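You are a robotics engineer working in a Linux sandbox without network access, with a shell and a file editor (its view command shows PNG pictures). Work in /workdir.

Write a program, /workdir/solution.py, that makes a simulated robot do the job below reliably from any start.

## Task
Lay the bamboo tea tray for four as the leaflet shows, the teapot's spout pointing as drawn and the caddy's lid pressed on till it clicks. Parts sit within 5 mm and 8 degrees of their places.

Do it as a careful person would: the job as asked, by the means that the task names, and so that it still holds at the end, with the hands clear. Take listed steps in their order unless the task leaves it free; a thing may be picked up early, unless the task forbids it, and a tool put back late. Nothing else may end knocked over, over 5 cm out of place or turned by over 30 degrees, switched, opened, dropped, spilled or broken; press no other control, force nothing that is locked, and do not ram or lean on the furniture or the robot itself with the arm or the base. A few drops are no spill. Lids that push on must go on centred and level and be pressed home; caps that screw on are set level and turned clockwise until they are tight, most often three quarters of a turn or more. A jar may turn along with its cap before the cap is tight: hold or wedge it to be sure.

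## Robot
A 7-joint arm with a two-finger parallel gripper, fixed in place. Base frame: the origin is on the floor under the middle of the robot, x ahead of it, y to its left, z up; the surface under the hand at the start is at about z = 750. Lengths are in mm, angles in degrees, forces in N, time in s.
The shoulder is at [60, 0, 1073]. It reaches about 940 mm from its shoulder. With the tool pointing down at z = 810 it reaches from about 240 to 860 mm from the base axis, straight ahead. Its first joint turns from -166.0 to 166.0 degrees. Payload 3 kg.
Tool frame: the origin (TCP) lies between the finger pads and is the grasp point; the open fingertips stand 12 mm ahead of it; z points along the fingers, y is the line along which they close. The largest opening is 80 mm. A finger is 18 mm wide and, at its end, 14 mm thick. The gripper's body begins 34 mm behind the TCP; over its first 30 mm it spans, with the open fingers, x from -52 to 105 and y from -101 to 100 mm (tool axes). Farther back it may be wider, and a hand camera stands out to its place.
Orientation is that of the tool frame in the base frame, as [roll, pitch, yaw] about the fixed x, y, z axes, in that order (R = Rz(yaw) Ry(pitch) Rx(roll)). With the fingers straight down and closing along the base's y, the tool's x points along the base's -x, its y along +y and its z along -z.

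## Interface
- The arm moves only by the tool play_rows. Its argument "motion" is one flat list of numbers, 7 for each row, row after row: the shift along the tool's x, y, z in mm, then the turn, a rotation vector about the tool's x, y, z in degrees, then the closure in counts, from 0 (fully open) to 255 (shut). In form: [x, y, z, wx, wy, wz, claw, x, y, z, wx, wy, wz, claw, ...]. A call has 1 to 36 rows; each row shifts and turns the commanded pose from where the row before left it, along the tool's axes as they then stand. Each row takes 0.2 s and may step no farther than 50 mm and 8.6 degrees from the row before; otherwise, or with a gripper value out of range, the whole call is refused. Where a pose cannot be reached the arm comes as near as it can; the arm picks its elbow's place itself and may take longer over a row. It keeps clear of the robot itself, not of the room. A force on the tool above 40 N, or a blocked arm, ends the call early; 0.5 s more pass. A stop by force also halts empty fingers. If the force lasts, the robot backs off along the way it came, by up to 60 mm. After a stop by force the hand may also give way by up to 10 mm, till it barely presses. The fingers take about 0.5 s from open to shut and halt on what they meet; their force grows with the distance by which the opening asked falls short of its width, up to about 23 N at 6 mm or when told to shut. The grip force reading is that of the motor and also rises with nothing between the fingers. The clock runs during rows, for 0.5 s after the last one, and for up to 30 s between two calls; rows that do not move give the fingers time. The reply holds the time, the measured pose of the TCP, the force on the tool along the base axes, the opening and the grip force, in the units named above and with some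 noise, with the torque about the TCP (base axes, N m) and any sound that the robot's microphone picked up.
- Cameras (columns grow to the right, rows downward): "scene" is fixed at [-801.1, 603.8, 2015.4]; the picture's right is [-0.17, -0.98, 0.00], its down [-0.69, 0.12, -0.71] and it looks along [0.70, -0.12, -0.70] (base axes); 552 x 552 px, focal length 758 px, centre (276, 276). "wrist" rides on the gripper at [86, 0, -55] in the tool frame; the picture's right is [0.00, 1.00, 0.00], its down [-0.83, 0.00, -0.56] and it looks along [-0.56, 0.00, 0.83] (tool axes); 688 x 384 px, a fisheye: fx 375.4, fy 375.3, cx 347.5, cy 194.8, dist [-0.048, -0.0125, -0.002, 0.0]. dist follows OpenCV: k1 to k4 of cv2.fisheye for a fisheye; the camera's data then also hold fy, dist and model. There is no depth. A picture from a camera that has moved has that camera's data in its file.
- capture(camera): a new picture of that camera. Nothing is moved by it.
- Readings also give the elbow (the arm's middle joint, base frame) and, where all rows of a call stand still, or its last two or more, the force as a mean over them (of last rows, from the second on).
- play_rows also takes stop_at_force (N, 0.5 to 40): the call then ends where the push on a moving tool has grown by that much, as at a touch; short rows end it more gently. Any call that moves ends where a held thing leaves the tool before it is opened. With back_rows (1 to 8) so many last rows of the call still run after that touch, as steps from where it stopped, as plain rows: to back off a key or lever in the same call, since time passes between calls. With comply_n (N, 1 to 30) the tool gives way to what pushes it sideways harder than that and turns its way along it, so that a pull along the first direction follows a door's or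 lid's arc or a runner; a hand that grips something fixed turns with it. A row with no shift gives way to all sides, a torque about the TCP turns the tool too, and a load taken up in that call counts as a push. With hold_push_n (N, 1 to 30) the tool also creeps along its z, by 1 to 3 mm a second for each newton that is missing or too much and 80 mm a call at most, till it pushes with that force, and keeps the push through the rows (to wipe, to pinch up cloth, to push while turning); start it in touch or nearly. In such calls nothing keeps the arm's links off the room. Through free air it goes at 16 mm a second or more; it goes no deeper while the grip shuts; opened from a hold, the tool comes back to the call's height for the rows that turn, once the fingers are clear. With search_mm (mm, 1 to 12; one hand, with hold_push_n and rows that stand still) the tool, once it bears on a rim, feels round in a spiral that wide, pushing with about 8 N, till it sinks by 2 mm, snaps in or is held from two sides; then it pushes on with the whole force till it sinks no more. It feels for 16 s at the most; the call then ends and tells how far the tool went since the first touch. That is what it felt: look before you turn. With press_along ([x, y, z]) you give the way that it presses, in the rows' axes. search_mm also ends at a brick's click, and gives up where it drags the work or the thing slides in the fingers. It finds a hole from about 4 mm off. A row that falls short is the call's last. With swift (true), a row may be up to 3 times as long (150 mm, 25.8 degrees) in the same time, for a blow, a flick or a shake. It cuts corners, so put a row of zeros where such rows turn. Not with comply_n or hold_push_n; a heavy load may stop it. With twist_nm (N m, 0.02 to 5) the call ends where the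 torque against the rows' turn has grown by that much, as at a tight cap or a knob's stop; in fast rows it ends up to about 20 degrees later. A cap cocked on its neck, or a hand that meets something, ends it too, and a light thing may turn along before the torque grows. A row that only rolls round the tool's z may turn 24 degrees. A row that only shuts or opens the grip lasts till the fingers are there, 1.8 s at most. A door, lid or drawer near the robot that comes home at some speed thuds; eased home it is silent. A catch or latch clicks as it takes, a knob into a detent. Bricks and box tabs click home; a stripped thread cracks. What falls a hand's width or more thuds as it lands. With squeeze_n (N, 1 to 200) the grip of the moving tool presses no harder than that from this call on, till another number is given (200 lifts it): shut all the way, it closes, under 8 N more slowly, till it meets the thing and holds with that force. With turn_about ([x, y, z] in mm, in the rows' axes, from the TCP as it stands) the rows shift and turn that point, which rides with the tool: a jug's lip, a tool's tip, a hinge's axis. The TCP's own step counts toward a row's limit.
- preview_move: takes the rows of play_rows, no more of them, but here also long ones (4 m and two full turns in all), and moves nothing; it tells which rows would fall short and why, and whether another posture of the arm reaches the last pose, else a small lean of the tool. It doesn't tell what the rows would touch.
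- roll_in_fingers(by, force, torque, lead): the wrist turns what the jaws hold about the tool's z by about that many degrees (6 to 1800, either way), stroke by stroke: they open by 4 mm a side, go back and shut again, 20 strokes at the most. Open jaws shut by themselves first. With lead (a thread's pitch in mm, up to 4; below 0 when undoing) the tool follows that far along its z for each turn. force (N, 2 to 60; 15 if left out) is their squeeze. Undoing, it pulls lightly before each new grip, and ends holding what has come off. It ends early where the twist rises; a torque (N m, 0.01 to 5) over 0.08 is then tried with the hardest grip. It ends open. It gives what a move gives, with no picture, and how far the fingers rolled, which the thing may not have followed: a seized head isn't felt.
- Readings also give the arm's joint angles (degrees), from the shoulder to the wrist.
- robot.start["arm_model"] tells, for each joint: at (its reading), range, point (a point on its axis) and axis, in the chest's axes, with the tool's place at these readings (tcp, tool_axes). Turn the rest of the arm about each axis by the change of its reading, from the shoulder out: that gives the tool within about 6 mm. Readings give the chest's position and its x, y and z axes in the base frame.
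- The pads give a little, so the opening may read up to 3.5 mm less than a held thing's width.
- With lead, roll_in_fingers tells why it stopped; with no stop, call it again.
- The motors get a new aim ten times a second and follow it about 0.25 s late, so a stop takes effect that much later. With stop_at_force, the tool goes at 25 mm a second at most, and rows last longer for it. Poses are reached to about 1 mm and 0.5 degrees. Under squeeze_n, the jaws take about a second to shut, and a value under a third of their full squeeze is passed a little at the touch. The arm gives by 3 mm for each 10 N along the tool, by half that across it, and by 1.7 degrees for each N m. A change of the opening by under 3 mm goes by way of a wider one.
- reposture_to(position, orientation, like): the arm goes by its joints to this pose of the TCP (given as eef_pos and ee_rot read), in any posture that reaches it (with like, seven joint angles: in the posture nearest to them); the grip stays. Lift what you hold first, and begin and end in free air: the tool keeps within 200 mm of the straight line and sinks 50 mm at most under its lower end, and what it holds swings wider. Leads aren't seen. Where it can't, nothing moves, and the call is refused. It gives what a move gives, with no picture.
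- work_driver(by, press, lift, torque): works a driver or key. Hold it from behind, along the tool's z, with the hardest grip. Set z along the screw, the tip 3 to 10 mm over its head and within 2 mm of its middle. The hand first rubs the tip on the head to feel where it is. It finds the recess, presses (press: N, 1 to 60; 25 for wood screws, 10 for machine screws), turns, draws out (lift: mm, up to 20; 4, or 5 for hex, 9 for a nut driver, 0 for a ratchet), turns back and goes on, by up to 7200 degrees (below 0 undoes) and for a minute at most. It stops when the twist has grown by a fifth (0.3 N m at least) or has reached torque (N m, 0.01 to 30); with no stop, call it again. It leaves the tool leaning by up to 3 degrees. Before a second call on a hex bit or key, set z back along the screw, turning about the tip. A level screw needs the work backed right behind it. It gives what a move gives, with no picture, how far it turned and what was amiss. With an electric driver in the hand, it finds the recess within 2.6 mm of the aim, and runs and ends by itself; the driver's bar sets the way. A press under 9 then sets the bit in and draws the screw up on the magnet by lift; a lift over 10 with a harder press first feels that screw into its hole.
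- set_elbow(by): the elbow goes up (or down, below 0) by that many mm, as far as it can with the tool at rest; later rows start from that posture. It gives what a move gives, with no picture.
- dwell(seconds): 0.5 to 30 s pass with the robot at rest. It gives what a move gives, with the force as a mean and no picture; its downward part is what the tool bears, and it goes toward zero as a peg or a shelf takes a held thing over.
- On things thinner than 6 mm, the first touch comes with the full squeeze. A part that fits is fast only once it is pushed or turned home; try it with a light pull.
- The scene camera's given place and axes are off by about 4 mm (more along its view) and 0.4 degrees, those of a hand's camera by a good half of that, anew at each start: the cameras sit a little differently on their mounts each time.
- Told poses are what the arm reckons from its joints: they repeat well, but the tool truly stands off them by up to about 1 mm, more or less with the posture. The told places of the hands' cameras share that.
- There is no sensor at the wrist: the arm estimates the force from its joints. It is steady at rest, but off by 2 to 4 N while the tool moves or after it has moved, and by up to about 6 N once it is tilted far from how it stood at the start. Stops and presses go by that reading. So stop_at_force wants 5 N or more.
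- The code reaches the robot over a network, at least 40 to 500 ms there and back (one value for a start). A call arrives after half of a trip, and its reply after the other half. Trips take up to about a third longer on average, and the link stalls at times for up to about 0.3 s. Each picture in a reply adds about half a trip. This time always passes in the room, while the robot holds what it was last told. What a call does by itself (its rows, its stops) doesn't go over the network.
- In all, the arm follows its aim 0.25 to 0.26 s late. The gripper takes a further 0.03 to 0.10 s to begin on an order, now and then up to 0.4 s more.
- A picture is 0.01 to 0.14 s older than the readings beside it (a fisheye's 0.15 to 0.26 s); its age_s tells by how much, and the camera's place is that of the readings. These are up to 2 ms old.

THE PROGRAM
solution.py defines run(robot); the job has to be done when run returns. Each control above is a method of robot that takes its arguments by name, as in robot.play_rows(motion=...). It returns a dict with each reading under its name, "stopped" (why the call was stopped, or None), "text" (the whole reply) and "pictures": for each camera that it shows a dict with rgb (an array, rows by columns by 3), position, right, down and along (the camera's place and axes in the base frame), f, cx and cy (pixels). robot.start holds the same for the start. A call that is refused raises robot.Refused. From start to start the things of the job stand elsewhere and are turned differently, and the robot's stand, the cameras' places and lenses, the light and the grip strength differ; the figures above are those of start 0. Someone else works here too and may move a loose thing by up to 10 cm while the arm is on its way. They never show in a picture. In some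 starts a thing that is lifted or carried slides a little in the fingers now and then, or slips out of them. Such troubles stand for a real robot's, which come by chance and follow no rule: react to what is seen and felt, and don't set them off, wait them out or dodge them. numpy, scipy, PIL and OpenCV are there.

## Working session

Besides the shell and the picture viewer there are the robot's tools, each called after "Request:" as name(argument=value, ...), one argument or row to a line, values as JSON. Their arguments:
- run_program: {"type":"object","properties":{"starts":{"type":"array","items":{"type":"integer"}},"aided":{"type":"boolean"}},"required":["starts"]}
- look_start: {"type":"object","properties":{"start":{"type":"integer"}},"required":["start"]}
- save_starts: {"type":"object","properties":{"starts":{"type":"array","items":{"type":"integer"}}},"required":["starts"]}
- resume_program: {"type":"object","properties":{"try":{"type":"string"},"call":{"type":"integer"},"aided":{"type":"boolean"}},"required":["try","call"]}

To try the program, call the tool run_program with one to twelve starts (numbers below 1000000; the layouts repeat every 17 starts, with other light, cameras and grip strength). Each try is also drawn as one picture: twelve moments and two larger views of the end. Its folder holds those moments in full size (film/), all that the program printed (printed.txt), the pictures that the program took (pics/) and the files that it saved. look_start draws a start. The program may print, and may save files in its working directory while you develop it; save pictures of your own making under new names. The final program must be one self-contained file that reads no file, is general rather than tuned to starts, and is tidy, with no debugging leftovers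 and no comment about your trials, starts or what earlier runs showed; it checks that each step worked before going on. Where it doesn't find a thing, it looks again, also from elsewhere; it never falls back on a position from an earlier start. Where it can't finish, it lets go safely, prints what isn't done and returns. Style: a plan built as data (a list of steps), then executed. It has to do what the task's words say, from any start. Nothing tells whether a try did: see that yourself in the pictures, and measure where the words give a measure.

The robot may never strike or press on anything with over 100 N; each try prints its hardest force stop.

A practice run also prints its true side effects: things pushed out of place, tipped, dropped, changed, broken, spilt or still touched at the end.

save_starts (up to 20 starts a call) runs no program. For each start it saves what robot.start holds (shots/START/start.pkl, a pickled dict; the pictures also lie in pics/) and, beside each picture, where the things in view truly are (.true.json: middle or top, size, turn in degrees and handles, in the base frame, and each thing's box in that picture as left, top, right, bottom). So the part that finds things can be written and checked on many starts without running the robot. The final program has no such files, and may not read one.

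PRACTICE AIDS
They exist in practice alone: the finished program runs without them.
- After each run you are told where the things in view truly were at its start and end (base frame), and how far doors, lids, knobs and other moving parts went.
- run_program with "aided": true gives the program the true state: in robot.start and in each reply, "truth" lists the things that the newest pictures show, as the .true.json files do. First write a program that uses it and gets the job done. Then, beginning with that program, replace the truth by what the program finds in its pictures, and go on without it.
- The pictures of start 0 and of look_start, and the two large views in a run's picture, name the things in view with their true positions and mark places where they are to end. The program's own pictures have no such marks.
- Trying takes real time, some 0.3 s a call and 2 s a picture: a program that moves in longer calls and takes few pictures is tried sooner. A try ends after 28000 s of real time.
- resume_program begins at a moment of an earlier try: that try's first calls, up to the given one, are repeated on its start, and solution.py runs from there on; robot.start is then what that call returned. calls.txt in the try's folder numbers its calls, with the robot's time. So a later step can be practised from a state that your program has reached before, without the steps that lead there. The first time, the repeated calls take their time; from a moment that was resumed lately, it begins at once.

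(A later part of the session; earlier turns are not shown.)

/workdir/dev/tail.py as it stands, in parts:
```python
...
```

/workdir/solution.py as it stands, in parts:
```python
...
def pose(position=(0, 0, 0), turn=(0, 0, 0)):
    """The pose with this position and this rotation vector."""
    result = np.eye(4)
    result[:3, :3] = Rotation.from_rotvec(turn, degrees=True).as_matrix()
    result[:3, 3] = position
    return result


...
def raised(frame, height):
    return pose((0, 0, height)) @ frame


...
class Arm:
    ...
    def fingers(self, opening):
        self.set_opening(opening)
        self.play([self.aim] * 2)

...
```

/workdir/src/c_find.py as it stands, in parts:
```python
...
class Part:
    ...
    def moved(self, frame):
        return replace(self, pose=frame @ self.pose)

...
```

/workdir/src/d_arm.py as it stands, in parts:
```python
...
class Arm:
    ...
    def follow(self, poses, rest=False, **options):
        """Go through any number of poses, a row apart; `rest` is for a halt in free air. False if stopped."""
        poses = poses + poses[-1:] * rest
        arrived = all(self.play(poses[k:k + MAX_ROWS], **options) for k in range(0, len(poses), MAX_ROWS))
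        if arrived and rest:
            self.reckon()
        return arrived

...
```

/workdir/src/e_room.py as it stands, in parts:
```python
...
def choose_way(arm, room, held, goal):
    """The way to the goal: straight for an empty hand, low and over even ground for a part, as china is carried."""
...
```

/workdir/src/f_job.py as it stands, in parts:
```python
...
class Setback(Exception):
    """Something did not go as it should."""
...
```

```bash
        """Whether the step is not done, but all that it builds on is."""
        return not self.done(step) and (step.onto if step.action == 'lay' else step.part) in (*RECESSES, *self.room.laid)

    def fetch(self, step):
        """The step's part, once it stands on its foot and nothing lies on it or on its place."""
        room = self.room
        for _ in range(8):
            for search in (partial(self.search_round, self.arm.position), self.search_everywhere):
                if step.kind in room.missing():
                    search()
            target = Part(step.kind, room.place_of(step))
            parts = [part for part in room.loose if part.kind is step.kind]
            if not parts:
                raise Stuck(f'the {step.kind.name} was not found')
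            part = min(parts, key=lambda part: apart(part.foot, target.foot) + 1000 * part.fallen)
            in_the_way = [other for other in room.loose if other is not part and (
                other.overlaps(target) or other.overlaps(part) and other.middle[2] > part.middle[2])]
            if room.sits(part, step, 2) or not (in_the_way or part.fallen):
                return part
            self.take(max(in_the_way, key=lambda other: other.middle[2], default=part))
            self.park()
        raise Stuck(f'the {step.kind.name} could not be stood up')

    def confirm(self, step):
        """Look at the step's place, from the side of the spout if there is one. Enter its part as laid if it is."""
        room = self.room
        place = room.place_of(step)
        heading = bearing(place[:3, 1]) if step.kind.tubes else self.arm.outward(place[:3, 3])
        view = self.look_from(hand_pose(place[:3, 3] + UP * (step.kind.height + LOOK_HEIGHT), heading))
        return self.follow_tray(view) and self.enter(step, [view])

    def enter(self, step, views):
        room = self.room
        part = fit_part(Part(step.kind, room.place_of(step)), views, room.parts(), 8, trust=0.08)
        if part.support > LAID_SEEN and room.sits(part, step, WITHIN):
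            room.laid[step.part] = part
        return step.part in room.laid

    def lay(self, step):
        """Bring the step's part to its place, and see that it sits there."""
        part = self.fetch(step)
        if self.room.sits(part, step, 2):
            self.room.loose.remove(part)
        else:
            self.take(part, self.room.place_of(step))
            self.set_down(step)
        if not self.confirm(step):
            raise Setback(f'the {step.kind.name} does not sit on its place')

    def press(self, step):
        """Press the lid home with the fingertips, harder if need be, till it clicks."""
        arm, room = self.arm, self.room
        middle = room.place_of(step)[:3, 3] + UP * (step.kind.height + FINGER_TIP)
        top = hand_pose(middle, bearing(room.tray[:3, 1]))
        arm.fingers(16)
        self.travel(raised(top, 8))
        self.lower(raised(top, -17), 1, 18)
        if not self.done(step):
            self.lower(raised(arm.aim, -12), 1, 14)
        self.go(raised(top, 10), 4)
        if not self.done(step):
            del room.laid[step.part]
            raise Setback(f'the {step.kind.name} did not click')

    def inspect(self):
        """Look the tray over, and strike from the laid parts those that no longer sit on their places."""
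        room = self.room
        views = [self.look_from(self.overview_pose(apply(room.tray, (x, -10, 20)), 250)) for x in (80, -80)]
        if not all(map(self.follow_tray, views)):
            room.move_tray(self.locate_tray([part.moved(inverse(room.tray)) for part in room.laid.values()]))
        for step in reversed(STEP_OF.values()):
            if step.part in room.laid and not any(STEP_OF[part].onto == step.part for part in room.laid):
                del room.laid[step.part]
                if not (self.enter(step, views) or self.confirm(step)):
                    print(f'The {step.part} is no longer on its place.')

    # ---- setbacks

    def free_hand(self):
        """Let go where the hand is: lower what it holds till that rests on something, open, and rise."""
        arm = self.arm
        if self.holding():
            arm.move(self.hover_pose(arm.aim, TABLE_Z - 5), 2, stop_at_force=6)
        self.held = None
        arm.fingers(arm.opening + 10)
        self.go(raised(arm.aim, np.clip(1000 - arm.aim[2, 3], 0, 60)), 10)

    def recover(self):
        """Empty the hand after a setback, and see how things stand."""
        point = self.arm.position
        if self.holding():
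            self.park()
        else:
            self.free_hand()
        if self.room is not None:
            if outside(self.room.tray, TRAY_HALF, point) < 100:
                self.inspect()
            self.search_round(point)

    def attempt(self, action, *arguments):
        """Do something, and give the setback that it met, if any."""
        try:
            action(*arguments)
        except (Setback, self.robot.Refused) as setback:
            print(f'Setback: {setback}.')
            return setback
        return None

    def persist(self, action, *arguments, wanted=lambda: True):
        """Try something till it works, recovering from each setback."""
        for _ in range(ATTEMPTS):
            setback = self.attempt(action, *arguments) if wanted() else None
            if setback is None or isinstance(setback, Stuck):
                return
            if self.attempt(self.recover) and self.attempt(self.recover):
                self.attempt(self.free_hand)

    def work(self, plan):
        """Do the plan's steps in their order, and again those that do not hold. Gives the steps that are not done."""
        self.persist(self.survey)
        if self.room is None:
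            return plan
        for _ in range(ROUNDS):
            for step in plan:
                self.persist(getattr(self, step.action), step, wanted=partial(self.due, step))
            self.persist(self.inspect)
            if all(map(self.done, plan)):
                break
        self.attempt(self.withdraw)
        return [step for step in plan if not self.done(step)]


def run(robot):
    undone = Job(robot).work(PLAN)
    for step in undone:
        print(f'Not done: {step.action} the {step.part}.')
    if not undone:
        print('The tray is laid for four.')
E
cat > dev/tail.py <<'E'


# ======== DEV
import pickle, traceback, time, builtins
np.set_printoptions(precision=1, suppress=True, linewidth=200)
_out = open('log.txt', 'w'); _looks = []; _fits = []; _rooms = []; _n = [0]
def L(*a): builtins.print(*a, file=_out, flush=True)
def print(*a):
    L('PRINT', *a)
    if not a[0].startswith('Setback'): builtins.print(*a)
def P(T): return f'{T[:3, 3]}{turn_of(T)}'
def PP(p): return 'None' if p is None else f'{p.kind.name} m{p.merit:.2f}/{p.support:.2f} {p.middle.round()} l{lean_of(p.pose):.0f}'
class _Spy:
    def __init__(s, r): s._r = r; s.start = r.start; s.Refused = r.Refused
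    def __getattr__(s, name):
        def call(**kw):
            rep = getattr(s._r, name)(**kw); _n[0] += 1
            if name == 'capture':
                _looks.append(dict(pic=dict(rep['pictures']['wrist'], rgb=None), truth=rep.get('truth'), call=_n[0]))
            else:
                extra = [l for l in rep['text'].split('\n') if l.split(':')[0] not in ('clock', 'eef_pos', 'ee_rot', 'contact_force', 'wrist_torque', 'opening', 'grip_force', 'joint angles', 'elbow', "joints allow a turn about the tool's z of", 'chest position', 'chest axes', 'stops so far')]
                L(f"    #{_n[0]} {name[:4]} n{len(kw.get('motion', [])) // 7} t{rep.get('clock')} p{rep.get('eef_pos')} F{rep.get('contact_force')} o{rep.get('opening')} g{rep.get('grip_force')} J{np.round(rep.get('joint angles', [])).astype(int)}", ' '.join(extra).replace("the force on the tool changed by as much as was asked; the commanded pose now lies on the row's line, as far along as the tool got", 'TOUCH').replace('(the readings are from after the stop); the commanded pose is now the measured one', '[reset]').replace('; the commanded pose is now the measured one', ''))
            return rep
        return call
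_look = Job.look
def look(s):
    v = _look(s); v.id = len(_looks) - 1; _looks[-1].update(tool=v.tool, opening=s.arm.opening, mount=s.mount); return v
Job.look = look
def _wrap(name, before=None, after=None):
    f = getattr(Job, name)
    def g(s, *a, **k):
        b = before(s, *a) if before else None
        r = s._r = f(s, *a, **k)
        if after: after(s, b, *a)
        return r
    setattr(Job, name, g)
def _rec(tag, kind, guess, found, ids, others=()): _fits.append((tag, kind.name, guess, found, ids, [(p.kind.name, p.pose.copy()) for p in others]))
def _snap(room): return (room.tray, room.leaflet, room.mats, [(p.kind.name, p.pose.copy()) for p in room.loose], {k: (p.kind.name, p.pose.copy()) for k, p in room.laid.items()})
_fit_part = fit_part
def fit_part(guess, views, others=(), *a, **k):
    r = _fit_part(guess, views, others, *a, **k)
    if k.get('trust', 1):
        L(f'  fit {r.kind.name} v{[v.id for v in views]} merit {r.merit if 'trust' not in k else r.support:.2f} at {r.foot} d{r.foot - guess.foot} {turn_of(inverse(guess.pose) @ r.pose)}'); _rec('fit' if 'trust' not in k else 'check', r.kind, guess.pose, r.pose, [v.id for v in views], others)
    return r
_choose_grip = choose_grip
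def choose_grip(arm, room, part, *a):
    g = _choose_grip(arm, room, part, *a); _rooms.append(('grip', _n[0], _snap(room), room.loose.index(part)))
    if g: T = part.pose @ g.hand; L(f'  grip {part.kind.name} l{lean_of(part.pose):.0f} tilt {-np.degrees(np.arcsin(T[2, 0])):.0f} gap {room.hand_clearance(T, g.width, g.spread, part):.1f} stretch {arm.stretch(T):.0f} twist {arm.twist(T):.0f} after {lean_of(stance(part.moved(inverse(T)), g.width)):.0f}')
    return g
_choose_parking = choose_parking
def choose_parking(arm, room, held, g):
    T = _choose_parking(arm, room, held, g)
    if T is not None: L(f'  park {PP(held.moved(T))} tilt {-np.degrees(np.arcsin(T[2, 0])):.0f} gap {room.hand_clearance(T, g.width, g.slack):.1f} twist {arm.twist(T):.0f}')
    return T
_find_stray = find_stray
def find_stray(kind, views, *a):
    t = time.process_time(); r = _find_stray(kind, views, *a)
    L(f'  stray v{views[0].id if views else None}+{len(views)} {time.process_time() - t:.0f}s', '; '.join(PP(p) for p in r[:2])); return r
def _true(p):
    T = [t for l in _looks[-3:] for t in (l['truth'] or []) if 'tilt' in t and apart(t['centre'], p.middle) < 30 and t['size'][0] < 200]
    return {(t['name'], *t['centre'], t['tilt']) for t in T}
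def _held(s, b, *a):
    L(f'  held v{len(_looks) - 1} merit {s.held.merit:.2f} foot d{s.held.foot - b[:3, 3]} turn {turn_of(s.held.pose @ inverse(b))} o{s.arm.opening}'); _rec('held', s.held.kind, s.arm.tool @ b, s.arm.tool @ s.held.pose, [len(_looks) - 1])
_wrap('see_held', lambda s, *a: s.held.pose.copy(), _held)
for _a in ('lay', 'press'): _wrap(_a, lambda s, step: L('STEP', step.part, 'call', _n[0], 'cpu', round(time.process_time())))
_wrap('seat', lambda s, *a: _n[0], lambda s, b, *a: L('  short', round(s._r, 1), 'calls', _n[0] - b))
_wrap('examine', lambda s, g: _rooms.append(('examine', len(_looks), _snap(s.room), g.kind.name, g.pose)), lambda s, b, g: L('  examined', PP(s._r), 'TRUE', _true(g)))
_wrap('follow_tray', lambda s, v: s.room.tray, lambda s, b, v: (not s._r or np.abs(b - s.room.tray).max() > 1.5) and L('  TRAY moved', s._r, v.id, P(inverse(b) @ s.room.tray)))
_wrap('take_stock', lambda s, spots, *a: _rooms.append(('stock', len(_looks), _snap(s.room), len(spots), *a)), lambda s, b, *a: L('  stock missing', [k.name for k in s.room.missing()]))
_wrap('survey', None, lambda s, b: L('tray', P(s.room.tray), 'mount', P(inverse(NOMINAL_MOUNT) @ s.mount), 'leaf', P(inverse(s.room.tray) @ s.room.leaflet), 'mats', len(s.room.mats), len(s.room.loose), min((round(float(p.merit), 2), p.kind.name) for p in s.room.loose)))
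_run = run
def run(robot):
    try: _run(_Spy(robot))
    except Exception: L(traceback.format_exc(-3)); builtins.print('CRASH')
    pickle.dump((_looks, _fits), open('dev.pkl', 'wb')); pickle.dump(_rooms, open('rooms.pkl', 'wb'))
E
cat > tmp/t6.py <<'E'
exec(open('/workdir/dev/v.py').read())
def survey_room(run):
    view,fits,looks=load(run)
    first=min(f[4][0] for f in fits)
    views=[view(i) for i in range(first-11,first)]
    tray=pickle.load(open(run+'/trays.pkl','rb'))[0][1]
    area = tray @ pose((0, 20, MAT_HEIGHT / 2 - TRAY_HEIGHT))
    return view,Room(tray, find_leaflet(views, tray), find_mats(views, area, SURVEY_HALF),find_parts([step.kind for step in STEP_OF.values()], views, area, SURVEY_HALF, tray))
class R: start=pickle.load(open('shots/0/start.pkl','rb'))
for run,ids,name,c in (('runs/009_start19',(35,36),'pitcher',(560,380,770)),('runs/009_start26',(49,50),'strainer',(638,490,770))):
    view,room=survey_room(run);print(len(room.loose))
    for p in room.loose: p.pose=raised(p.pose,room.floor_at(p.foot)-p.foot[2])
    arm=Arm(R)
    for step in STEP_OF.values():
        p=[p for p in room.loose if p.kind is step.kind][0]
        t=time.time();g=choose_grip(arm,room,p,room.place_of(step),[]);room.loose.remove(p)
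        if step.part==name: break
        T=p.pose@g.hand;held=p.moved(inverse(T));arm.aim=arm.tool=raised(T,12);arm.opening=g.width
        goal=raised(choose_release(arm,room,held,g,room.place_of(step))[1],25+40*(step.part=='infuser'));t1=time.time()
        way=choose_way(arm,room,held,goal)
        d=[inverse(a)@b for a,b in zip([arm.aim]+way,way)]
        print(step.part,round(t1-t,1),round(time.time()-t1,1),len(way),'maxstep',round(max(np.linalg.norm(x[:3,3]) for x in d)),round(max(np.linalg.norm(turn_of(x)) for x in d),1),[int(held.moved(w).foot[2]-room.floor_at(held.moved(w).foot)) for w in way])
        room.laid[step.part]=Part(step.kind,room.place_of(step))
    t=time.time();r=find_stray(K[name],[view(i) for i in ids],room.resting_places(K[name],np.array(c),(150,150)),room.parts())
    print(time.time()-t)
    for p in r[:6]: print(round(p.merit,2),round(p.support,2),p.middle,round(lean_of(p.pose)),round(bearing(p.pose[:3,2])))
    p=r[0];room.loose.append(p);t=time.time();g=choose_grip(arm,room,p,None,[]);T=p.pose@g.hand;held=p.moved(inverse(T))
    print(time.time()-t,'tilt',-np.degrees(np.arcsin(T[2, 0])),'gap',room.hand_clearance(T, g.width, g.spread, p),'after',lean_of(stance(held,g.width)),T[:3,3])
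    room.loose.remove(p);arm.aim=arm.tool=T;T=choose_parking(arm,room,held,g);print(time.time()-t,T[:3,3],-np.degrees(np.arcsin(T[2, 0])),room.hand_clearance(T,g.width,g.slack),held.moved(T).skin[:,2].min())
E
python3 tmp/t6.py
```

```text
16
pot dish 0.6 0.1 16 maxstep 24 3.3 [31, 31, 31, 47, 51, 55, 24, 24, 24, 24, 24, 24, 24, 24, 24, 21]
teapot 0.2 0.1 21 maxstep 25 0.2 [12, 12, 12, 12, 12, 12, 12, 17, 19, 34, 39, 43, 12, 12, 16, 24, 24, 24, 24, 26, 26]
infuser 0.4 0.2 29 maxstep 25 3.5 [12, 15, 23, 23, 19, 17, 12, 12, 12, 12, 12, 12, 18, 29, 43, 12, 12, 12, 12, 12, 13, 29, 46, 63, 70, 71, 81, 87, 87]
teapot lid 0.4 0.1 18 maxstep 24 1.6 [31, 31, 39, 45, 14, 14, 14, 12, 12, 21, 37, 53, 69, 80, 80, 81, 85, 85]
caddy 0.3 0.1 17 maxstep 25 1.6 [12, 12, 12, 18, 24, 24, 27, 43, 46, 43, 12, 12, 12, 12, 15, 20, 20]
5.579869508743286
0.76 0.76 [475.58 461.2  783.  ] 87 -144
0.66 0.66 [475.33 461.58 782.2 ] 93 36
0.43 0.43 [469.89 464.48 783.02] 115 -55
0.39 0.39 [377.74 487.32 791.12] 57 180
0.39 0.39 [473.14 459.14 775.54] 68 124
0.38 0.38 [475.39 460.02 785.39] 71 25
0.14473390579223633 tilt 20.000000000000004 gap 66.09962220855232 after 0.0 [468.25 455.91 788.98]
0.354994535446167 [465.49 460.11 794.33] -67.19463289815565 14.238978464447882 754.0
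16
pot dish 0.5 0.1 17 maxstep 27 5.9 [31, 37, 38, 32, 47, 48, 52, 56, 24, 24, 24, 24, 24, 24, 24, 24, 21]
teapot 0.2 0.1 18 maxstep 26 0.0 [12, 12, 12, 12, 12, 12, 19, 34, 40, 12, 12, 13, 24, 24, 24, 24, 26, 26]
infuser 0.3 0.2 26 maxstep 25 7.9 [19, 19, 17, 12, 12, 12, 12, 12, 12, 12, 12, 19, 34, 44, 12, 12, 12, 13, 29, 46, 64, 70, 71, 81, 87, 87]
teapot lid 0.3 0.3 32 maxstep 25 1.1 [12, 12, 12, 12, 13, 23, 23, 19, 15, 12, 12, 12, 12, 12, 12, 14, 30, 44, 12, 12, 12, 12, 12, 21, 37, 54, 70, 80, 80, 80, 85, 85]
caddy 0.3 0.1 17 maxstep 26 8.2 [18, 13, 12, 12, 12, 12, 12, 12, 12, 19, 33, 44, 12, 12, 15, 20, 20]
pitcher 0.4 0.3 48 maxstep 26 8.3 [23, 23, 23, 23, 23, 23, 23, 23, 23, 19, 19, 19, 19, 19, 19, 19, 23, 27, 27, 27, 27, 27, 27, 27, 27, 27, 27, 27, 27, 22, 12, 12, 19, 35, 44, 12, 14, 14, 14, 14, 14, 12, 25, 26, 29, 18, 20, 20]
caddy lid 0.3 0.2 27 maxstep 25 7.5 [12, 12, 12, 12, 12, 12, 20, 37, 40, 49, 29, 29, 29, 29, 29, 15, 16, 16, 16, 28, 45, 62, 69, 69, 70, 74, 74]
2.2372632026672363
0.67 0.7 [571.75 564.91 760.7 ] 178 -149
0.62 0.65 [570.55 565.11 759.33] 170 11
0.45 0.45 [566.6  551.22 778.44] 131 104
0.43 0.44 [567.04 552.79 773.73] 125 54
0.42 0.45 [569.29 559.97 776.26] 149 -66
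0.39 0.39 [574.37 552.61 779.71] 126 158
0.5469684600830078 tilt 19.992762869384283 gap 18.460002450081106 after 94.99999999999996 [571.25 562.8  767.54]
0.7626481056213379 [519.49 422.24 786.92] -63.53975456051809 6.605919207647503 754.0
```

```bash
cd /workdir && cat > dev/drop.py <<'E'

# ======== practice only: let parts fall on purpose, to exercise the recovery
_travel = Job.travel; _dropped = set(); _rng = [None]
def travel(s, goal):
    if _rng[0] is None: _rng[0] = np.random.default_rng(int(abs(s.robot.start['pictures']['scene']['position'][0]) * 10) + SEED)
    rng = _rng[0]
    if s.held is None or s.held.kind in _dropped: return _travel(s, goal)
    _dropped.add(s.held.kind)
    if rng.random() > SHARE or s.held.kind.name in SPARED: return _travel(s, goal)
    way = choose_way(s.arm, s.room, s.held, goal); k = int(rng.integers(2, len(way)))
    tumble = rng.random() < TUMBLE and not s.held.kind.grip_r and not s.held.kind.tubes
    if tumble: k = k // 2 + 1
    s.follow(way[:k])
    if tumble:
        s.go(raised(s.arm.aim, 45)); s.go(s.arm.aim @ pose(turn=(0, rng.uniform(35, 65), 0)))
    L('DROP', s.held.kind.name, 'tumble' * tumble, k, len(way), s.held.moved(s.arm.tool).middle)
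    s.arm.fingers(min(s.grip.width + 25, 80)); s.go(raised(s.arm.aim, 40)); s.arm.fingers(0)
    raise Setback('dropped')
Job.travel = travel
E
cat > dev/mk.sh <<'E'
#!/bin/bash
# mk.sh [share tumble seed spared]
cd /workdir
if [ -z "$1" ]; then cat src/*.py dev/tail.py > solution.py; else (cat src/*.py dev/tail.py; echo "SHARE, TUMBLE, SEED, SPARED = $1, $2, ${3:-0}, '${4:-}'.split(',')"; cat dev/drop.py) > solution.py; fi
python3 -m py_compile solution.py
E
cat > dev/sum.py <<'E'
import sys,re
for run in [a for a in sys.argv[1:] if a[0]!='-']:
    print('==',run)
    step='';line=[]
    for l in open(run+'/log.txt'):
        l=re.sub(r'(\d)\.(?=[ \]])',r'\1',re.sub(r'\[ +','[',re.sub(r'(?<=\S) +',' ',l.rstrip())))
        v=[float(x) for x in re.findall(r'-?\d+\.?\d*',l.split('merit')[-1])]
        if l.startswith('STEP'): step=l[5:].split(' call')[0]
        elif l.startswith('  short'):
            a=l.split();line.append(f'{step[:3]}{step[-1]} {a[1]}'+(f'/{a[3]}' if int(a[3])>3 else ''))
        elif l.startswith('    #'):
            t=re.sub(r'.*J\[[^]]*\] ?','',l);t=re.sub(r'mean force: \[[^]]*\]','',t);t=re.sub(r'stopped in row \d+: TOUCH','',t).strip()
            if t and t!='heard: snap': print(' ',step,re.sub(r' J\[.*','',l.strip()),t[:160])
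        elif l.startswith('  held'):
            if v[0]<.4 or (max(map(abs,v[1:4]))>2.5 or max(map(abs,v[4:7]))>3) and step!='pot dish': print(' ',step,l.strip())
        elif l.startswith('  fit'):
            if v[0]<.36 or max(map(abs,v[4:7]))>2.5: print(l[:100])
        elif l.startswith('  grip'):
            if float(re.search(r'gap (\S+)',l)[1])<2 or ' l0 ' not in l: print(l)
        elif l.startswith('tray'): print('  ',l[l.index('mats'):])
        elif l.startswith('  stray') and '-s' not in sys.argv or l in('  stock missing []','PRINT Setback: dropped.') or 'held thing left' in l: pass
        else: print(l.replace('PRINT ','')[:200])
    if '-q' not in sys.argv: print('  ',' '.join(line))
E
bash dev/mk.sh 0.6 0.5
```

```text
(no output)
```

Request:
run_program(
  starts=[11,12],
  aided=true,
)

```text
start 11: the program ran to its end; ended at 3688 s after 1829 calls; force stops 0; side effects: none; picture: runs/011_start11/film.png
truly, at the start (base frame, mm): bamboo tea tray middle [523.0, -16.0, 766.0], turned -90.0 degrees; pot dish middle [378.0, 242.0, 762.0], turned -90.0 degrees; teapot middle [478.0, 342.0, 782.0], turned -90.0 degrees; infuser middle [469.0, 504.0, 773.0], turned 93.0 degrees; teapot lid middle [483.0, 219.0, 769.0], turned -90.0 degrees; tea pitcher middle [623.0, 392.0, 785.0], turned 119.0 degrees; tea strainer middle [783.0, 239.0, 760.0], turned 66.0 degrees; tea caddy middle [601.0, -377.0, 785.0], turned -94.0 degrees; coaster middle [342.0, 21.0, 756.0], turned 56.0 degrees; tea cup middle [709.0, -480.0, 767.0], turned -159.0 degrees; coaster middle [359.0, -360.0, 760.0], turned 159.0 degrees; tea cup middle [600.0, -233.0, 771.0], turned 6.0 degrees; coaster middle [443.0, -252.0, 760.0], turned 111.0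 degrees; tea cup middle [490.0, -416.0, 771.0], turned -50.0 degrees; coaster middle [306.0, -79.0, 756.0], turned -9.0 degrees; tea cup middle [692.0, -401.0, 767.0], turned 11.0 degrees
truly, at the end (base frame, mm): bamboo tea tray middle [523.0, -16.0, 766.0], turned -90.0 degrees; pot dish middle [566.0, 82.0, 786.0], turned -110.0 degrees; teapot middle [566.0, 81.0, 811.0], turned -90.0 degrees; infuser middle [567.0, 81.0, 827.0], turned 55.0 degrees; teapot lid middle [566.0, 83.0, 858.0], turned -99.0 degrees; tea pitcher middle [571.0, -46.0, 809.0], turned 59.0 degrees; tea strainer middle [572.0, -47.0, 842.0], turned 106.0 degrees; tea caddy middle [573.0, -137.0, 809.0], turned -24.0 degrees; coaster middle [193.0, -16.0, 52.0], turned -136.0 degrees; tea cup middle [709.0, -480.0, 767.0], turned -159.0 degrees; coaster middle [460.0, -139.0, 784.0], turned 128.0 degrees; tea cup middle [460.0, 22.0, 806.0], turned -56.0 degrees; coaster middle [459.0, -57.0, 784.0], turned 161.0 degrees; tea cup middle [460.0, -57.0, 804.0], turned -50.0 degrees; coaster middle [459.0, 25.0, 784.0], turned 152.0 degrees; tea cup middle [460.0, -140.0, 804.0], turned 21.0 degrees
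Not done: lay the caddy lid.
Not done: press the caddy lid.
Not done: lay the coaster 1.
Not done: lay the green cup.
Not done: lay the white cup.

start 12: the program ran to its end; ended at 2006 s after 954 calls; force stops 0; side effects: none; picture: runs/011_start12/film.png
truly, at the start (base frame, mm): bamboo tea tray middle [443.0, 486.0, 766.0], turned -44.0 degrees; pot dish middle [240.0, 389.0, 758.0], turned 3.0 degrees; teapot middle [100.0, 607.0, 782.0], turned -59.0 degrees; infuser middle [16.0, 781.0, 773.0], turned -10.0 degrees; teapot lid middle [252.0, 621.0, 769.0], turned -58.0 degrees; tea pitcher middle [272.0, 848.0, 781.0], turned -111.0 degrees; tea strainer middle [224.0, 728.0, 764.0], turned -156.0 degrees; tea caddy middle [790.0, 128.0, 781.0], turned 117.0 degrees; coaster middle [540.0, 211.0, 760.0], turned -20.0 degrees; tea cup middle [732.0, 197.0, 771.0], turned 82.0 degrees; coaster middle [618.0, 154.0, 760.0], turned -49.0 degrees; tea cup middle [641.0, 346.0, 771.0], turned 100.0 degrees; coaster middle [340.0, 317.0, 756.0], turned 145.0 degrees; tea cup middle [759.0, 367.0, 767.0], turned -144.0 degrees; caddy lid middle [303.0, 684.0, 761.0], turned -45.0 degrees; cream tray middle [162.0, 663.0, 755.0], turned -45.0 degrees
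truly, at the end (base frame, mm): bamboo tea tray middle [443.0, 486.0, 766.0], turned -44.0 degrees; pot dish middle [403.0, 585.0, 786.0], turned 30.0 degrees; teapot middle [119.0, 578.0, 791.0], turned 57.0 degrees; infuser middle [16.0, 781.0, 773.0], turned -10.0 degrees; teapot lid middle [252.0, 621.0, 769.0], turned -58.0 degrees; tea pitcher middle [498.0, 500.0, 809.0], turned 177.0 degrees; tea strainer middle [498.0, 501.0, 842.0], turned -179.0 degrees; tea caddy middle [563.0, 438.0, 809.0], turned -88.0 degrees; coaster middle [500.0, 146.0, 760.0], turned -28.0 degrees; tea cup middle [310.0, 525.0, 804.0], turned 132.0 degrees; coaster middle [626.0, 122.0, 760.0], turned -39.0 degrees; tea cup middle [369.0, 468.0, 804.0], turned -66.0 degrees; coaster middle [369.0, 469.0, 784.0], turned -38.0 degrees; tea cup middle [669.0, 1.0, 767.0], turned -62.0 degrees; coaster middle [310.0, 526.0, 784.0], turned 162.0 degrees; tea cup middle [759.0, 367.0, 767.0], turned -144.0 degrees
truly, parts that move: pizza box left side turns from 90 (shut) to 0 (open) degrees: 0 at the start, 0 to 0 on the way, 0 at the end; pizza box left front ear turns from 90 (shut) to 0 (open) degrees: -0 at the start, -0 to -0 on the way, -0 at the end
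The pot dish is no longer on its place.
Not done: lay the pot dish.
Not done: lay the teapot.
Not done: lay the infuser.
Not done: lay the teapot lid.
Not done: lay the coaster 3.
Not done: lay the coaster 4.
Not done: lay the blue cup.
Not done: lay the yellow cup.
```

```bash
cd /workdir; python3 dev/sum.py runs/011_start11 -q | cut -c1-150 | awk '!s[$0]++' | head -90
```

```text
== runs/011_start11
   mats 2 16 (0.49, 'green cup')
DROP teapot 10 21 [401.3 198.2 818.8]
  examined teapot m0.64/0.64 [402 207 786] l8 TRUE {('teapot', 401.0, 205.0, 786.0, 9)}
  grip teapot l8 tilt -8 gap 13.9 stretch 335 twist 59 after 0
DROP infuser 25 27 [561.3 83.8 878.1]
  examined infuser m0.52/0.63 [569 83 847] l30 TRUE {('infuser', 570.0, 82.0, 847.0, 30), ('pot dish', 566.0, 82.0, 786.0, 0), ('teapot', 567.0, 80.0,
  grip infuser l30 tilt 0 gap 28.0 stretch 436 twist -12 after 0
  park infuser m0.52/0.63 [423 324 777] l0 tilt 30 gap 34.6 twist -3
  park infuser m0.58/0.63 [423 324 777] l0 tilt 30 gap 35.4 twist -3
  examined infuser m0.58/0.60 [423 324 777] l0 TRUE {('infuser', 423.0, 324.0, 777.0, 0)}
  fit caddy v[56] merit -0.44 at [599.4 -374.5 754 ] d[-1.7 2.3 -0 ] [0 0 -0]
Setback: the caddy has just been moved.
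  fit caddy v[57, 58, 59] merit -0.46 at [605.5 -382.4 754 ] d[4.4 -5.5 -0 ] [-0 0 0]
  examined caddy m0.67/0.67 [596 -302 785] l0 TRUE {('tea caddy', 596.0, -303.0, 785.0, 0)}
DROP caddy tumble 5 17 [530.3 -307 846.2]
  examined caddy m0.66/0.66 [556 -317 779] l90 TRUE {('tea caddy', 556.0, -317.0, 780.0, 90)}
  grip caddy l90 tilt -45 gap 19.4 stretch 686 twist 11 after 5
  caddy #237 play n20 t473.7 p[630.7, -345.5, 871.1] F[0.5, -0.7, -1.4] o79.4 g0.1 out of reach, approached as far as the arm can: row 16 (row 16: the
  park caddy m0.66/0.66 [563 -336 787] l5 tilt 40 gap 9.4 twist -24
  park caddy m0.78/0.66 [563 -336 787] l5 tilt 39 gap 11.4 twist 36
  examined caddy m0.70/0.70 [560 -336 785] l0 TRUE {('tea caddy', 560.0, -336.0, 785.0, 0)}
DROP caddy lid tumble 7 29 [495.6 260.2 820.6]
  examined caddy lid m0.77/0.79 [400 246 762] l180 TRUE set()
  grip caddy lid l180 tilt 25 gap 15.1 stretch 295 twist 23 after 95
  park caddy lid m0.77/0.79 [422 284 781] l95 tilt -60 gap 10.3 twist 4
  park caddy lid m0.90/0.79 [422 284 781] l95 tilt -59 gap 12.1 twist 4
  examined caddy lid m0.75/0.75 [425 284 781] l88 TRUE set()
  grip caddy lid l88 tilt -55 gap 20.2 stretch 599 twist 4 after 5
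  park caddy lid m0.75/0.75 [442 284 764] l5 tilt 27 gap 12.6 twist -1
  park caddy lid m0.79/0.75 [402 324 764] l5 tilt 29 gap 14.3 twist -48
  examined caddy lid m0.78/0.80 [402 324 762] l180 TRUE set()
  grip caddy lid l180 tilt 25 gap 12.0 stretch 341 twist -25 after 95
  park caddy lid m0.78/0.80 [422 324 781] l95 tilt -60 gap 10.3 twist -1
  park caddy lid m0.90/0.80 [422 324 781] l92 tilt -62 gap 6.8 twist -1
  examined caddy lid m0.81/0.81 [425 322 781] l89 TRUE set()
  grip caddy lid l89 tilt -55 gap 19.7 stretch 624 twist -0 after 5
  park caddy lid m0.81/0.81 [422 324 765] l7 tilt 26 gap 16.9 twist 14
  park caddy lid m0.84/0.81 [422 324 765] l7 tilt 26 gap 16.7 twist 14
  examined caddy lid m0.77/0.79 [422 323 762] l179 TRUE set()
  grip caddy lid l179 tilt 25 gap 13.5 stretch 351 twist 12 after 95
  park caddy lid m0.77/0.79 [422 324 781] l95 tilt -60 gap 7.4 twist 5
  park caddy lid m0.89/0.79 [422 324 781] l95 tilt -59 gap 11.3 twist 5
  examined caddy lid m0.73/0.73 [421 329 781] l89 TRUE set()
  grip caddy lid l89 tilt -55 gap 17.3 stretch 625 twist 3 after 8
  park caddy lid m0.73/0.73 [422 324 764] l5 tilt 29 gap 6.7 twist 12
  park caddy lid m0.84/0.73 [402 264 764] l5 tilt 29 gap 14.6 twist -44
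  examined caddy lid m0.77/0.79 [399 263 762] l179 TRUE set()
  grip caddy lid l179 tilt 25 gap 20.6 stretch 306 twist -31 after 95
  park caddy lid m0.77/0.79 [422 284 781] l95 tilt -61 gap 7.3 twist -5
  park caddy lid m0.89/0.79 [422 284 781] l95 tilt -60 gap 10.9 twist -5
  examined caddy lid m0.78/0.78 [424 283 781] l88 TRUE set()
  grip caddy lid l88 tilt -55 gap 20.1 stretch 598 twist -5 after 5
  park caddy lid m0.78/0.78 [442 284 764] l5 tilt 28 gap 10.5 twist -1
  caddy lid held v137 merit 0.65 foot d[0.2 -0.2 1 ] turn [0.3 3.6 -0.1] o53.9
  park caddy lid m0.65/0.78 [442 284 765] l7 tilt 29 gap 10.5 twist -1
  examined caddy lid m0.76/0.79 [442 284 762] l179 TRUE set()
Setback: the caddy lid could not be stood up.
DROP coaster tumble 2 14 [337.9 20.5 829.9]
  coaster 1 #558 play n2 t1131.2 p[349.5, 21.8, 835.2] F[1.1, -1.3, -0.8] o79.8 g0.0 heard: thud
  examined coaster m0.56/0.56 [459 107 781] l168 TRUE set()
  grip coaster l168 tilt 40 gap 17.8 stretch 271 twist -3 after 70
  fit coaster v[155] merit 0.40 at [461 110.5 787.5] d[0.3 3.2 -0 ] [-0 -0 -0]
  fit coaster v[156] merit 0.33 at [460.6 110.2 787.5] d[-0.4 -0.3 -0 ] [-0 0 0]
Setback: the fingers shut on 0 mm, not on the coaster alone.
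  fit coaster v[159, 160, 161] merit 0.80 at [460.7 107.2 787.5] d[-0.1 -3.1 -0 ] [-0 -0 -0]
  grip coaster l168 tilt 40 gap 12.2 stretch 268 twist 27 after 70
  fit coaster v[163] merit 0.41 at [460.8 111.3 787.4] d[-0.1 3.2 -0 ] [-0 -0 0]
  fit coaster v[166, 167, 168] merit 0.80 at [460.6 107 787.4] d[-0.1 -4.3 -0 ] [-0 0 -0]
  grip coaster l168 tilt 40 gap 23.1 stretch 272 twist -32 after 70
  fit coaster v[169] merit 0.33 at [462.2 106.2 787.4] d[1.6 -0.7 -0 ] [-0 0 0]
  fit coaster v[170] merit 0.33 at [462.4 104.1 787.4] d[0.2 -2.2 -0 ] [0 -0 -0]
  fit coaster v[169, 170] merit 0.32 at [462.9 103.2 787.4] d[0.4 -0.8 -0 ] [0 -0 -0]
  fit coaster v[173, 174, 175] merit 0.78 at [460.7 107.2 787.4] d[-2.2 3.9 -0 ] [-0 0 -0]
DROP white cup 20 22 [460.4 19 820.7]
  fit coaster v[190, 191] merit 0.31 at [460.7 26 778 ] d[1.6 0.8 -0 ] [-0 0 0]
  examined white cup m0.65/0.65 [460 21 807] l9 TRUE {('tea cup', 460.0, 21.0, 806.0, 9), ('coaster', 459.0, 25.0, 784.0, 0)}
Setback: the white cup cannot be got at.
  grip caddy lid l179 tilt 25 gap 11.9 stretch 342 twist 1 after 95
  park caddy lid m0.76/0.79 [442 284 781] l95 tilt -61 gap 8.1 twist 6
  park caddy lid m0.89/0.79 [442 284 781] l95 tilt -59 gap 12.0 twist 6
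  examined caddy lid m0.74/0.74 [445 284 781] l88 TRUE set()
  grip caddy lid l88 tilt -55 gap 19.7 stretch 614 twist 6 after 5
  park caddy lid m0.74/0.74 [403 263 764] l5 tilt 29 gap 14.6 twist -42
  park caddy lid m0.85/0.74 [482 284 765] l7 tilt 27 gap 13.7 twist 2
  examined caddy lid m0.78/0.80 [482 283 762] l179 TRUE set()
  grip caddy lid l179 tilt 25 gap 13.5 stretch 371 twist -6 after 95
  park caddy lid m0.78/0.80 [482 284 781] l95 tilt -60 gap 8.6 twist -2
  park caddy lid m0.88/0.80 [482 284 781] l95 tilt -59 gap 11.6 twist -2
  examined None TRUE set()
```

```bash
cd /workdir && python3 dev/sum.py runs/011_start12 -q | cut -c1-150 | awk '!s[$0]++' | head -60
```

```text
== runs/011_start12
   mats 2 16 (0.47, 'pitcher')
DROP teapot 12 19 [316 520.1 822.2]
  examined teapot m0.46/0.46 [315 521 808] l164 TRUE {('teapot', 316.0, 520.0, 809.0, 5)}
  grip teapot l164 tilt 40 gap 13.8 stretch 516 twist -99 after 67
  fit teapot v[28] merit 0.38 at [304.8 526.6 835.3] d[-2.4 4.7 -0 ] [-0 -0 -3.7]
  fit teapot v[29] merit 0.37 at [305.9 523.7 835.3] d[1.1 -2.9 -0 ] [-0 -0 0]
  park teapot m0.46/0.46 [115 634 812] l67 tilt -86 gap 6.8 twist 109
  teapot held v30 merit 0.18 foot d[0 0 0] turn [-0 0 -0] o76.8
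  park teapot m0.18/0.46 [116 577 812] l67 tilt -86 gap 14.2 twist 69
  examined teapot m0.49/0.49 [119 577 792] l59 TRUE {('teapot', 119.0, 578.0, 791.0, 60)}
Setback: the teapot cannot be got at.
DROP caddy 22 27 [504.1 395.1 825.6]
  stock missing ['caddy']
  examined None TRUE set()
  examined None TRUE {('coaster', 340.0, 317.0, 756.0, 0)}
Setback: the caddy was not found.
  pitcher held v64 merit 0.61 foot d[-12.5 0 -24.2] turn [-0 -25 -0] o55.2
  pitcher #180 play n8 t407.0 p[501.1, 501.7, 854.0] F[3.1, 0.7, 2.2] o55.2 g31.9 out of reach, approached as far as the arm can: row 2 (row 2: the ar
  TRAY moved False 65 [0 0 0][0 -0 -0]
Setback: the tray is not where it was.
  park pitcher m0.76/0.47 [633 250 785] l0 tilt -60 gap 14.7 twist 117
  park pitcher m0.74/0.47 [633 250 785] l0 tilt -60 gap 13.9 twist 117
  examined None TRUE {('tea pitcher', 654.0, 233.0, 785.0, 0)}
  stock missing ['caddy', 'pitcher']
  fit coaster v[90, 91, 92, 93, 94, 95, 96, 97, 98] merit 0.54 at [533.4 206.4 754 ] d[-6.2 -5.3 -0 
  fit coaster v[90, 91, 92, 93, 94, 95, 96, 97, 98] merit -0.40 at [619 150.2 754 ] d[0.5 -4.7 0 ] [
  examined caddy m0.61/0.61 [591 173 779] l90 TRUE {('tea caddy', 590.0, 174.0, 780.0, 90)}
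  examined pitcher m0.62/0.62 [655 233 785] l0 TRUE {('tea pitcher', 654.0, 233.0, 785.0, 0)}
  examined coaster m0.52/0.52 [488 355 781] l168 TRUE set()
  fit coaster v[121] merit -0.19 at [531.9 204.6 754 ] d[-1.7 -2 -0 ] [-0 -0 -0]
Setback: the coaster has just been moved.
  fit coaster v[124, 125, 126] merit -0.14 at [531.2 203.6 754 ] d[-2.4 -3 -0 ] [0 0 0]
  examined coaster m0.75/0.75 [500 146 760] l180 TRUE {('coaster', 500.0, 146.0, 760.0, 0)}
  grip coaster l168 tilt 40 gap 17.8 stretch 391 twist 5 after 70
  fit coaster v[134] merit 0.17 at [486.8 359.2 787.2] d[-1.6 3.3 -0 ] [0 -0 -0]
Setback: the coaster is not where it was.
  grip coaster l168 tilt 40 gap 16.4 stretch 392 twist 5 after 70
  fit coaster v[140] merit 0.15 at [492 353.6 787.2] d[3.2 -2.9 -0 ] [-0 0 0]
  coaster 3 #394 play n13 t934.2 p[502.9, 420.7, 965.6] F[1.5, 0.1, 0.2] o79.9 g0.0 out of reach, approached as far as the arm can: row 9 (row 9: join
  coaster 3 #396 play n9 t935.6 p[503.6, 420.6, 965.5] F[1.2, 0.0, 0.1] o79.9 g0.1 out of reach, approached as far as the arm can: row 2 (row 2: joint
  grip coaster l168 tilt 40 gap 17.5 stretch 391 twist 5 after 70
  fit coaster v[146] merit 0.18 at [486.9 359.5 787.2] d[-1.6 3 -0 ] [0 -0 -0]
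  fit coaster v[152] merit 0.14 at [486.7 359.1 787.2] d[-2 2.9 -0 ] [0 -0 -0]
  coaster 3 #426 play n13 t995.4 p[501.4, 421.4, 965.4] F[0.8, 0.4, 2.7] o79.9 g0.1 out of reach, approached as far as the arm can: row 9 (row 9: join
  coaster 3 #428 play n9 t996.9 p[501.6, 421.3, 965.7] F[0.8, 0.5, 2.9] o79.9 g0.1 out of reach, approached as far as the arm can: row 2 (row 2: joint
  grip coaster l168 tilt 40 gap 17.3 stretch 392 twist 5 after 70
  fit coaster v[158] merit 0.17 at [486.4 359 787.2] d[-2.1 2.5 -0 ] [0 -0 -0]
  grip coaster l168 tilt 40 gap 15.7 stretch 392 twist 5 after 70
  fit coaster v[164] merit 0.15 at [486.2 358.9 787.2] d[-2.4 2.4 -0 ] [-0 -0 -0]
  grip coaster l168 tilt 40 gap 16.2 stretch 392 twist 5 after 70
  fit coaster v[170] merit 0.15 at [486.4 359 787.2] d[-2.2 2.5 -0 ] [0 -0 -0]
  coaster 4 #474 play n13 t1088.6 p[503.2, 419.3, 965.1] F[1.6, 0.9, 1.6] o79.9 g0.0 out of reach, approached as far as the arm can: row 9 (row 9: joi
  coaster 4 #476 play n9 t1090.8 p[501.2, 421.1, 965.8] F[2.1, 0.1, 1.4] o79.9 g0.0 out of reach, approached as far as the arm can: row 2 (row 2: join
  grip coaster l168 tilt 40 gap 17.4 stretch 392 twist 5 after 70
  fit coaster v[176] merit 0.17 at [486 359 787.2] d[-2.7 2.4 -0 ] [0 -0 -0]
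DROP green cup 2 28 [726.6 200.5 784.9]
  examined green cup m0.64/0.64 [727 200 771] l0 TRUE {('tea cup', 726.0, 200.0, 771.0, 0)}
DROP white cup tumble 4 19 [611.5 366.3 847 ]
  white cup #564 play n8 t1254.1 p[612.5, 367.9, 952.1] F[3.8, 1.3, 3.2] o9.9 g0.0 out of reach, approached as far as the arm can: row 8 (row 8: the a
```

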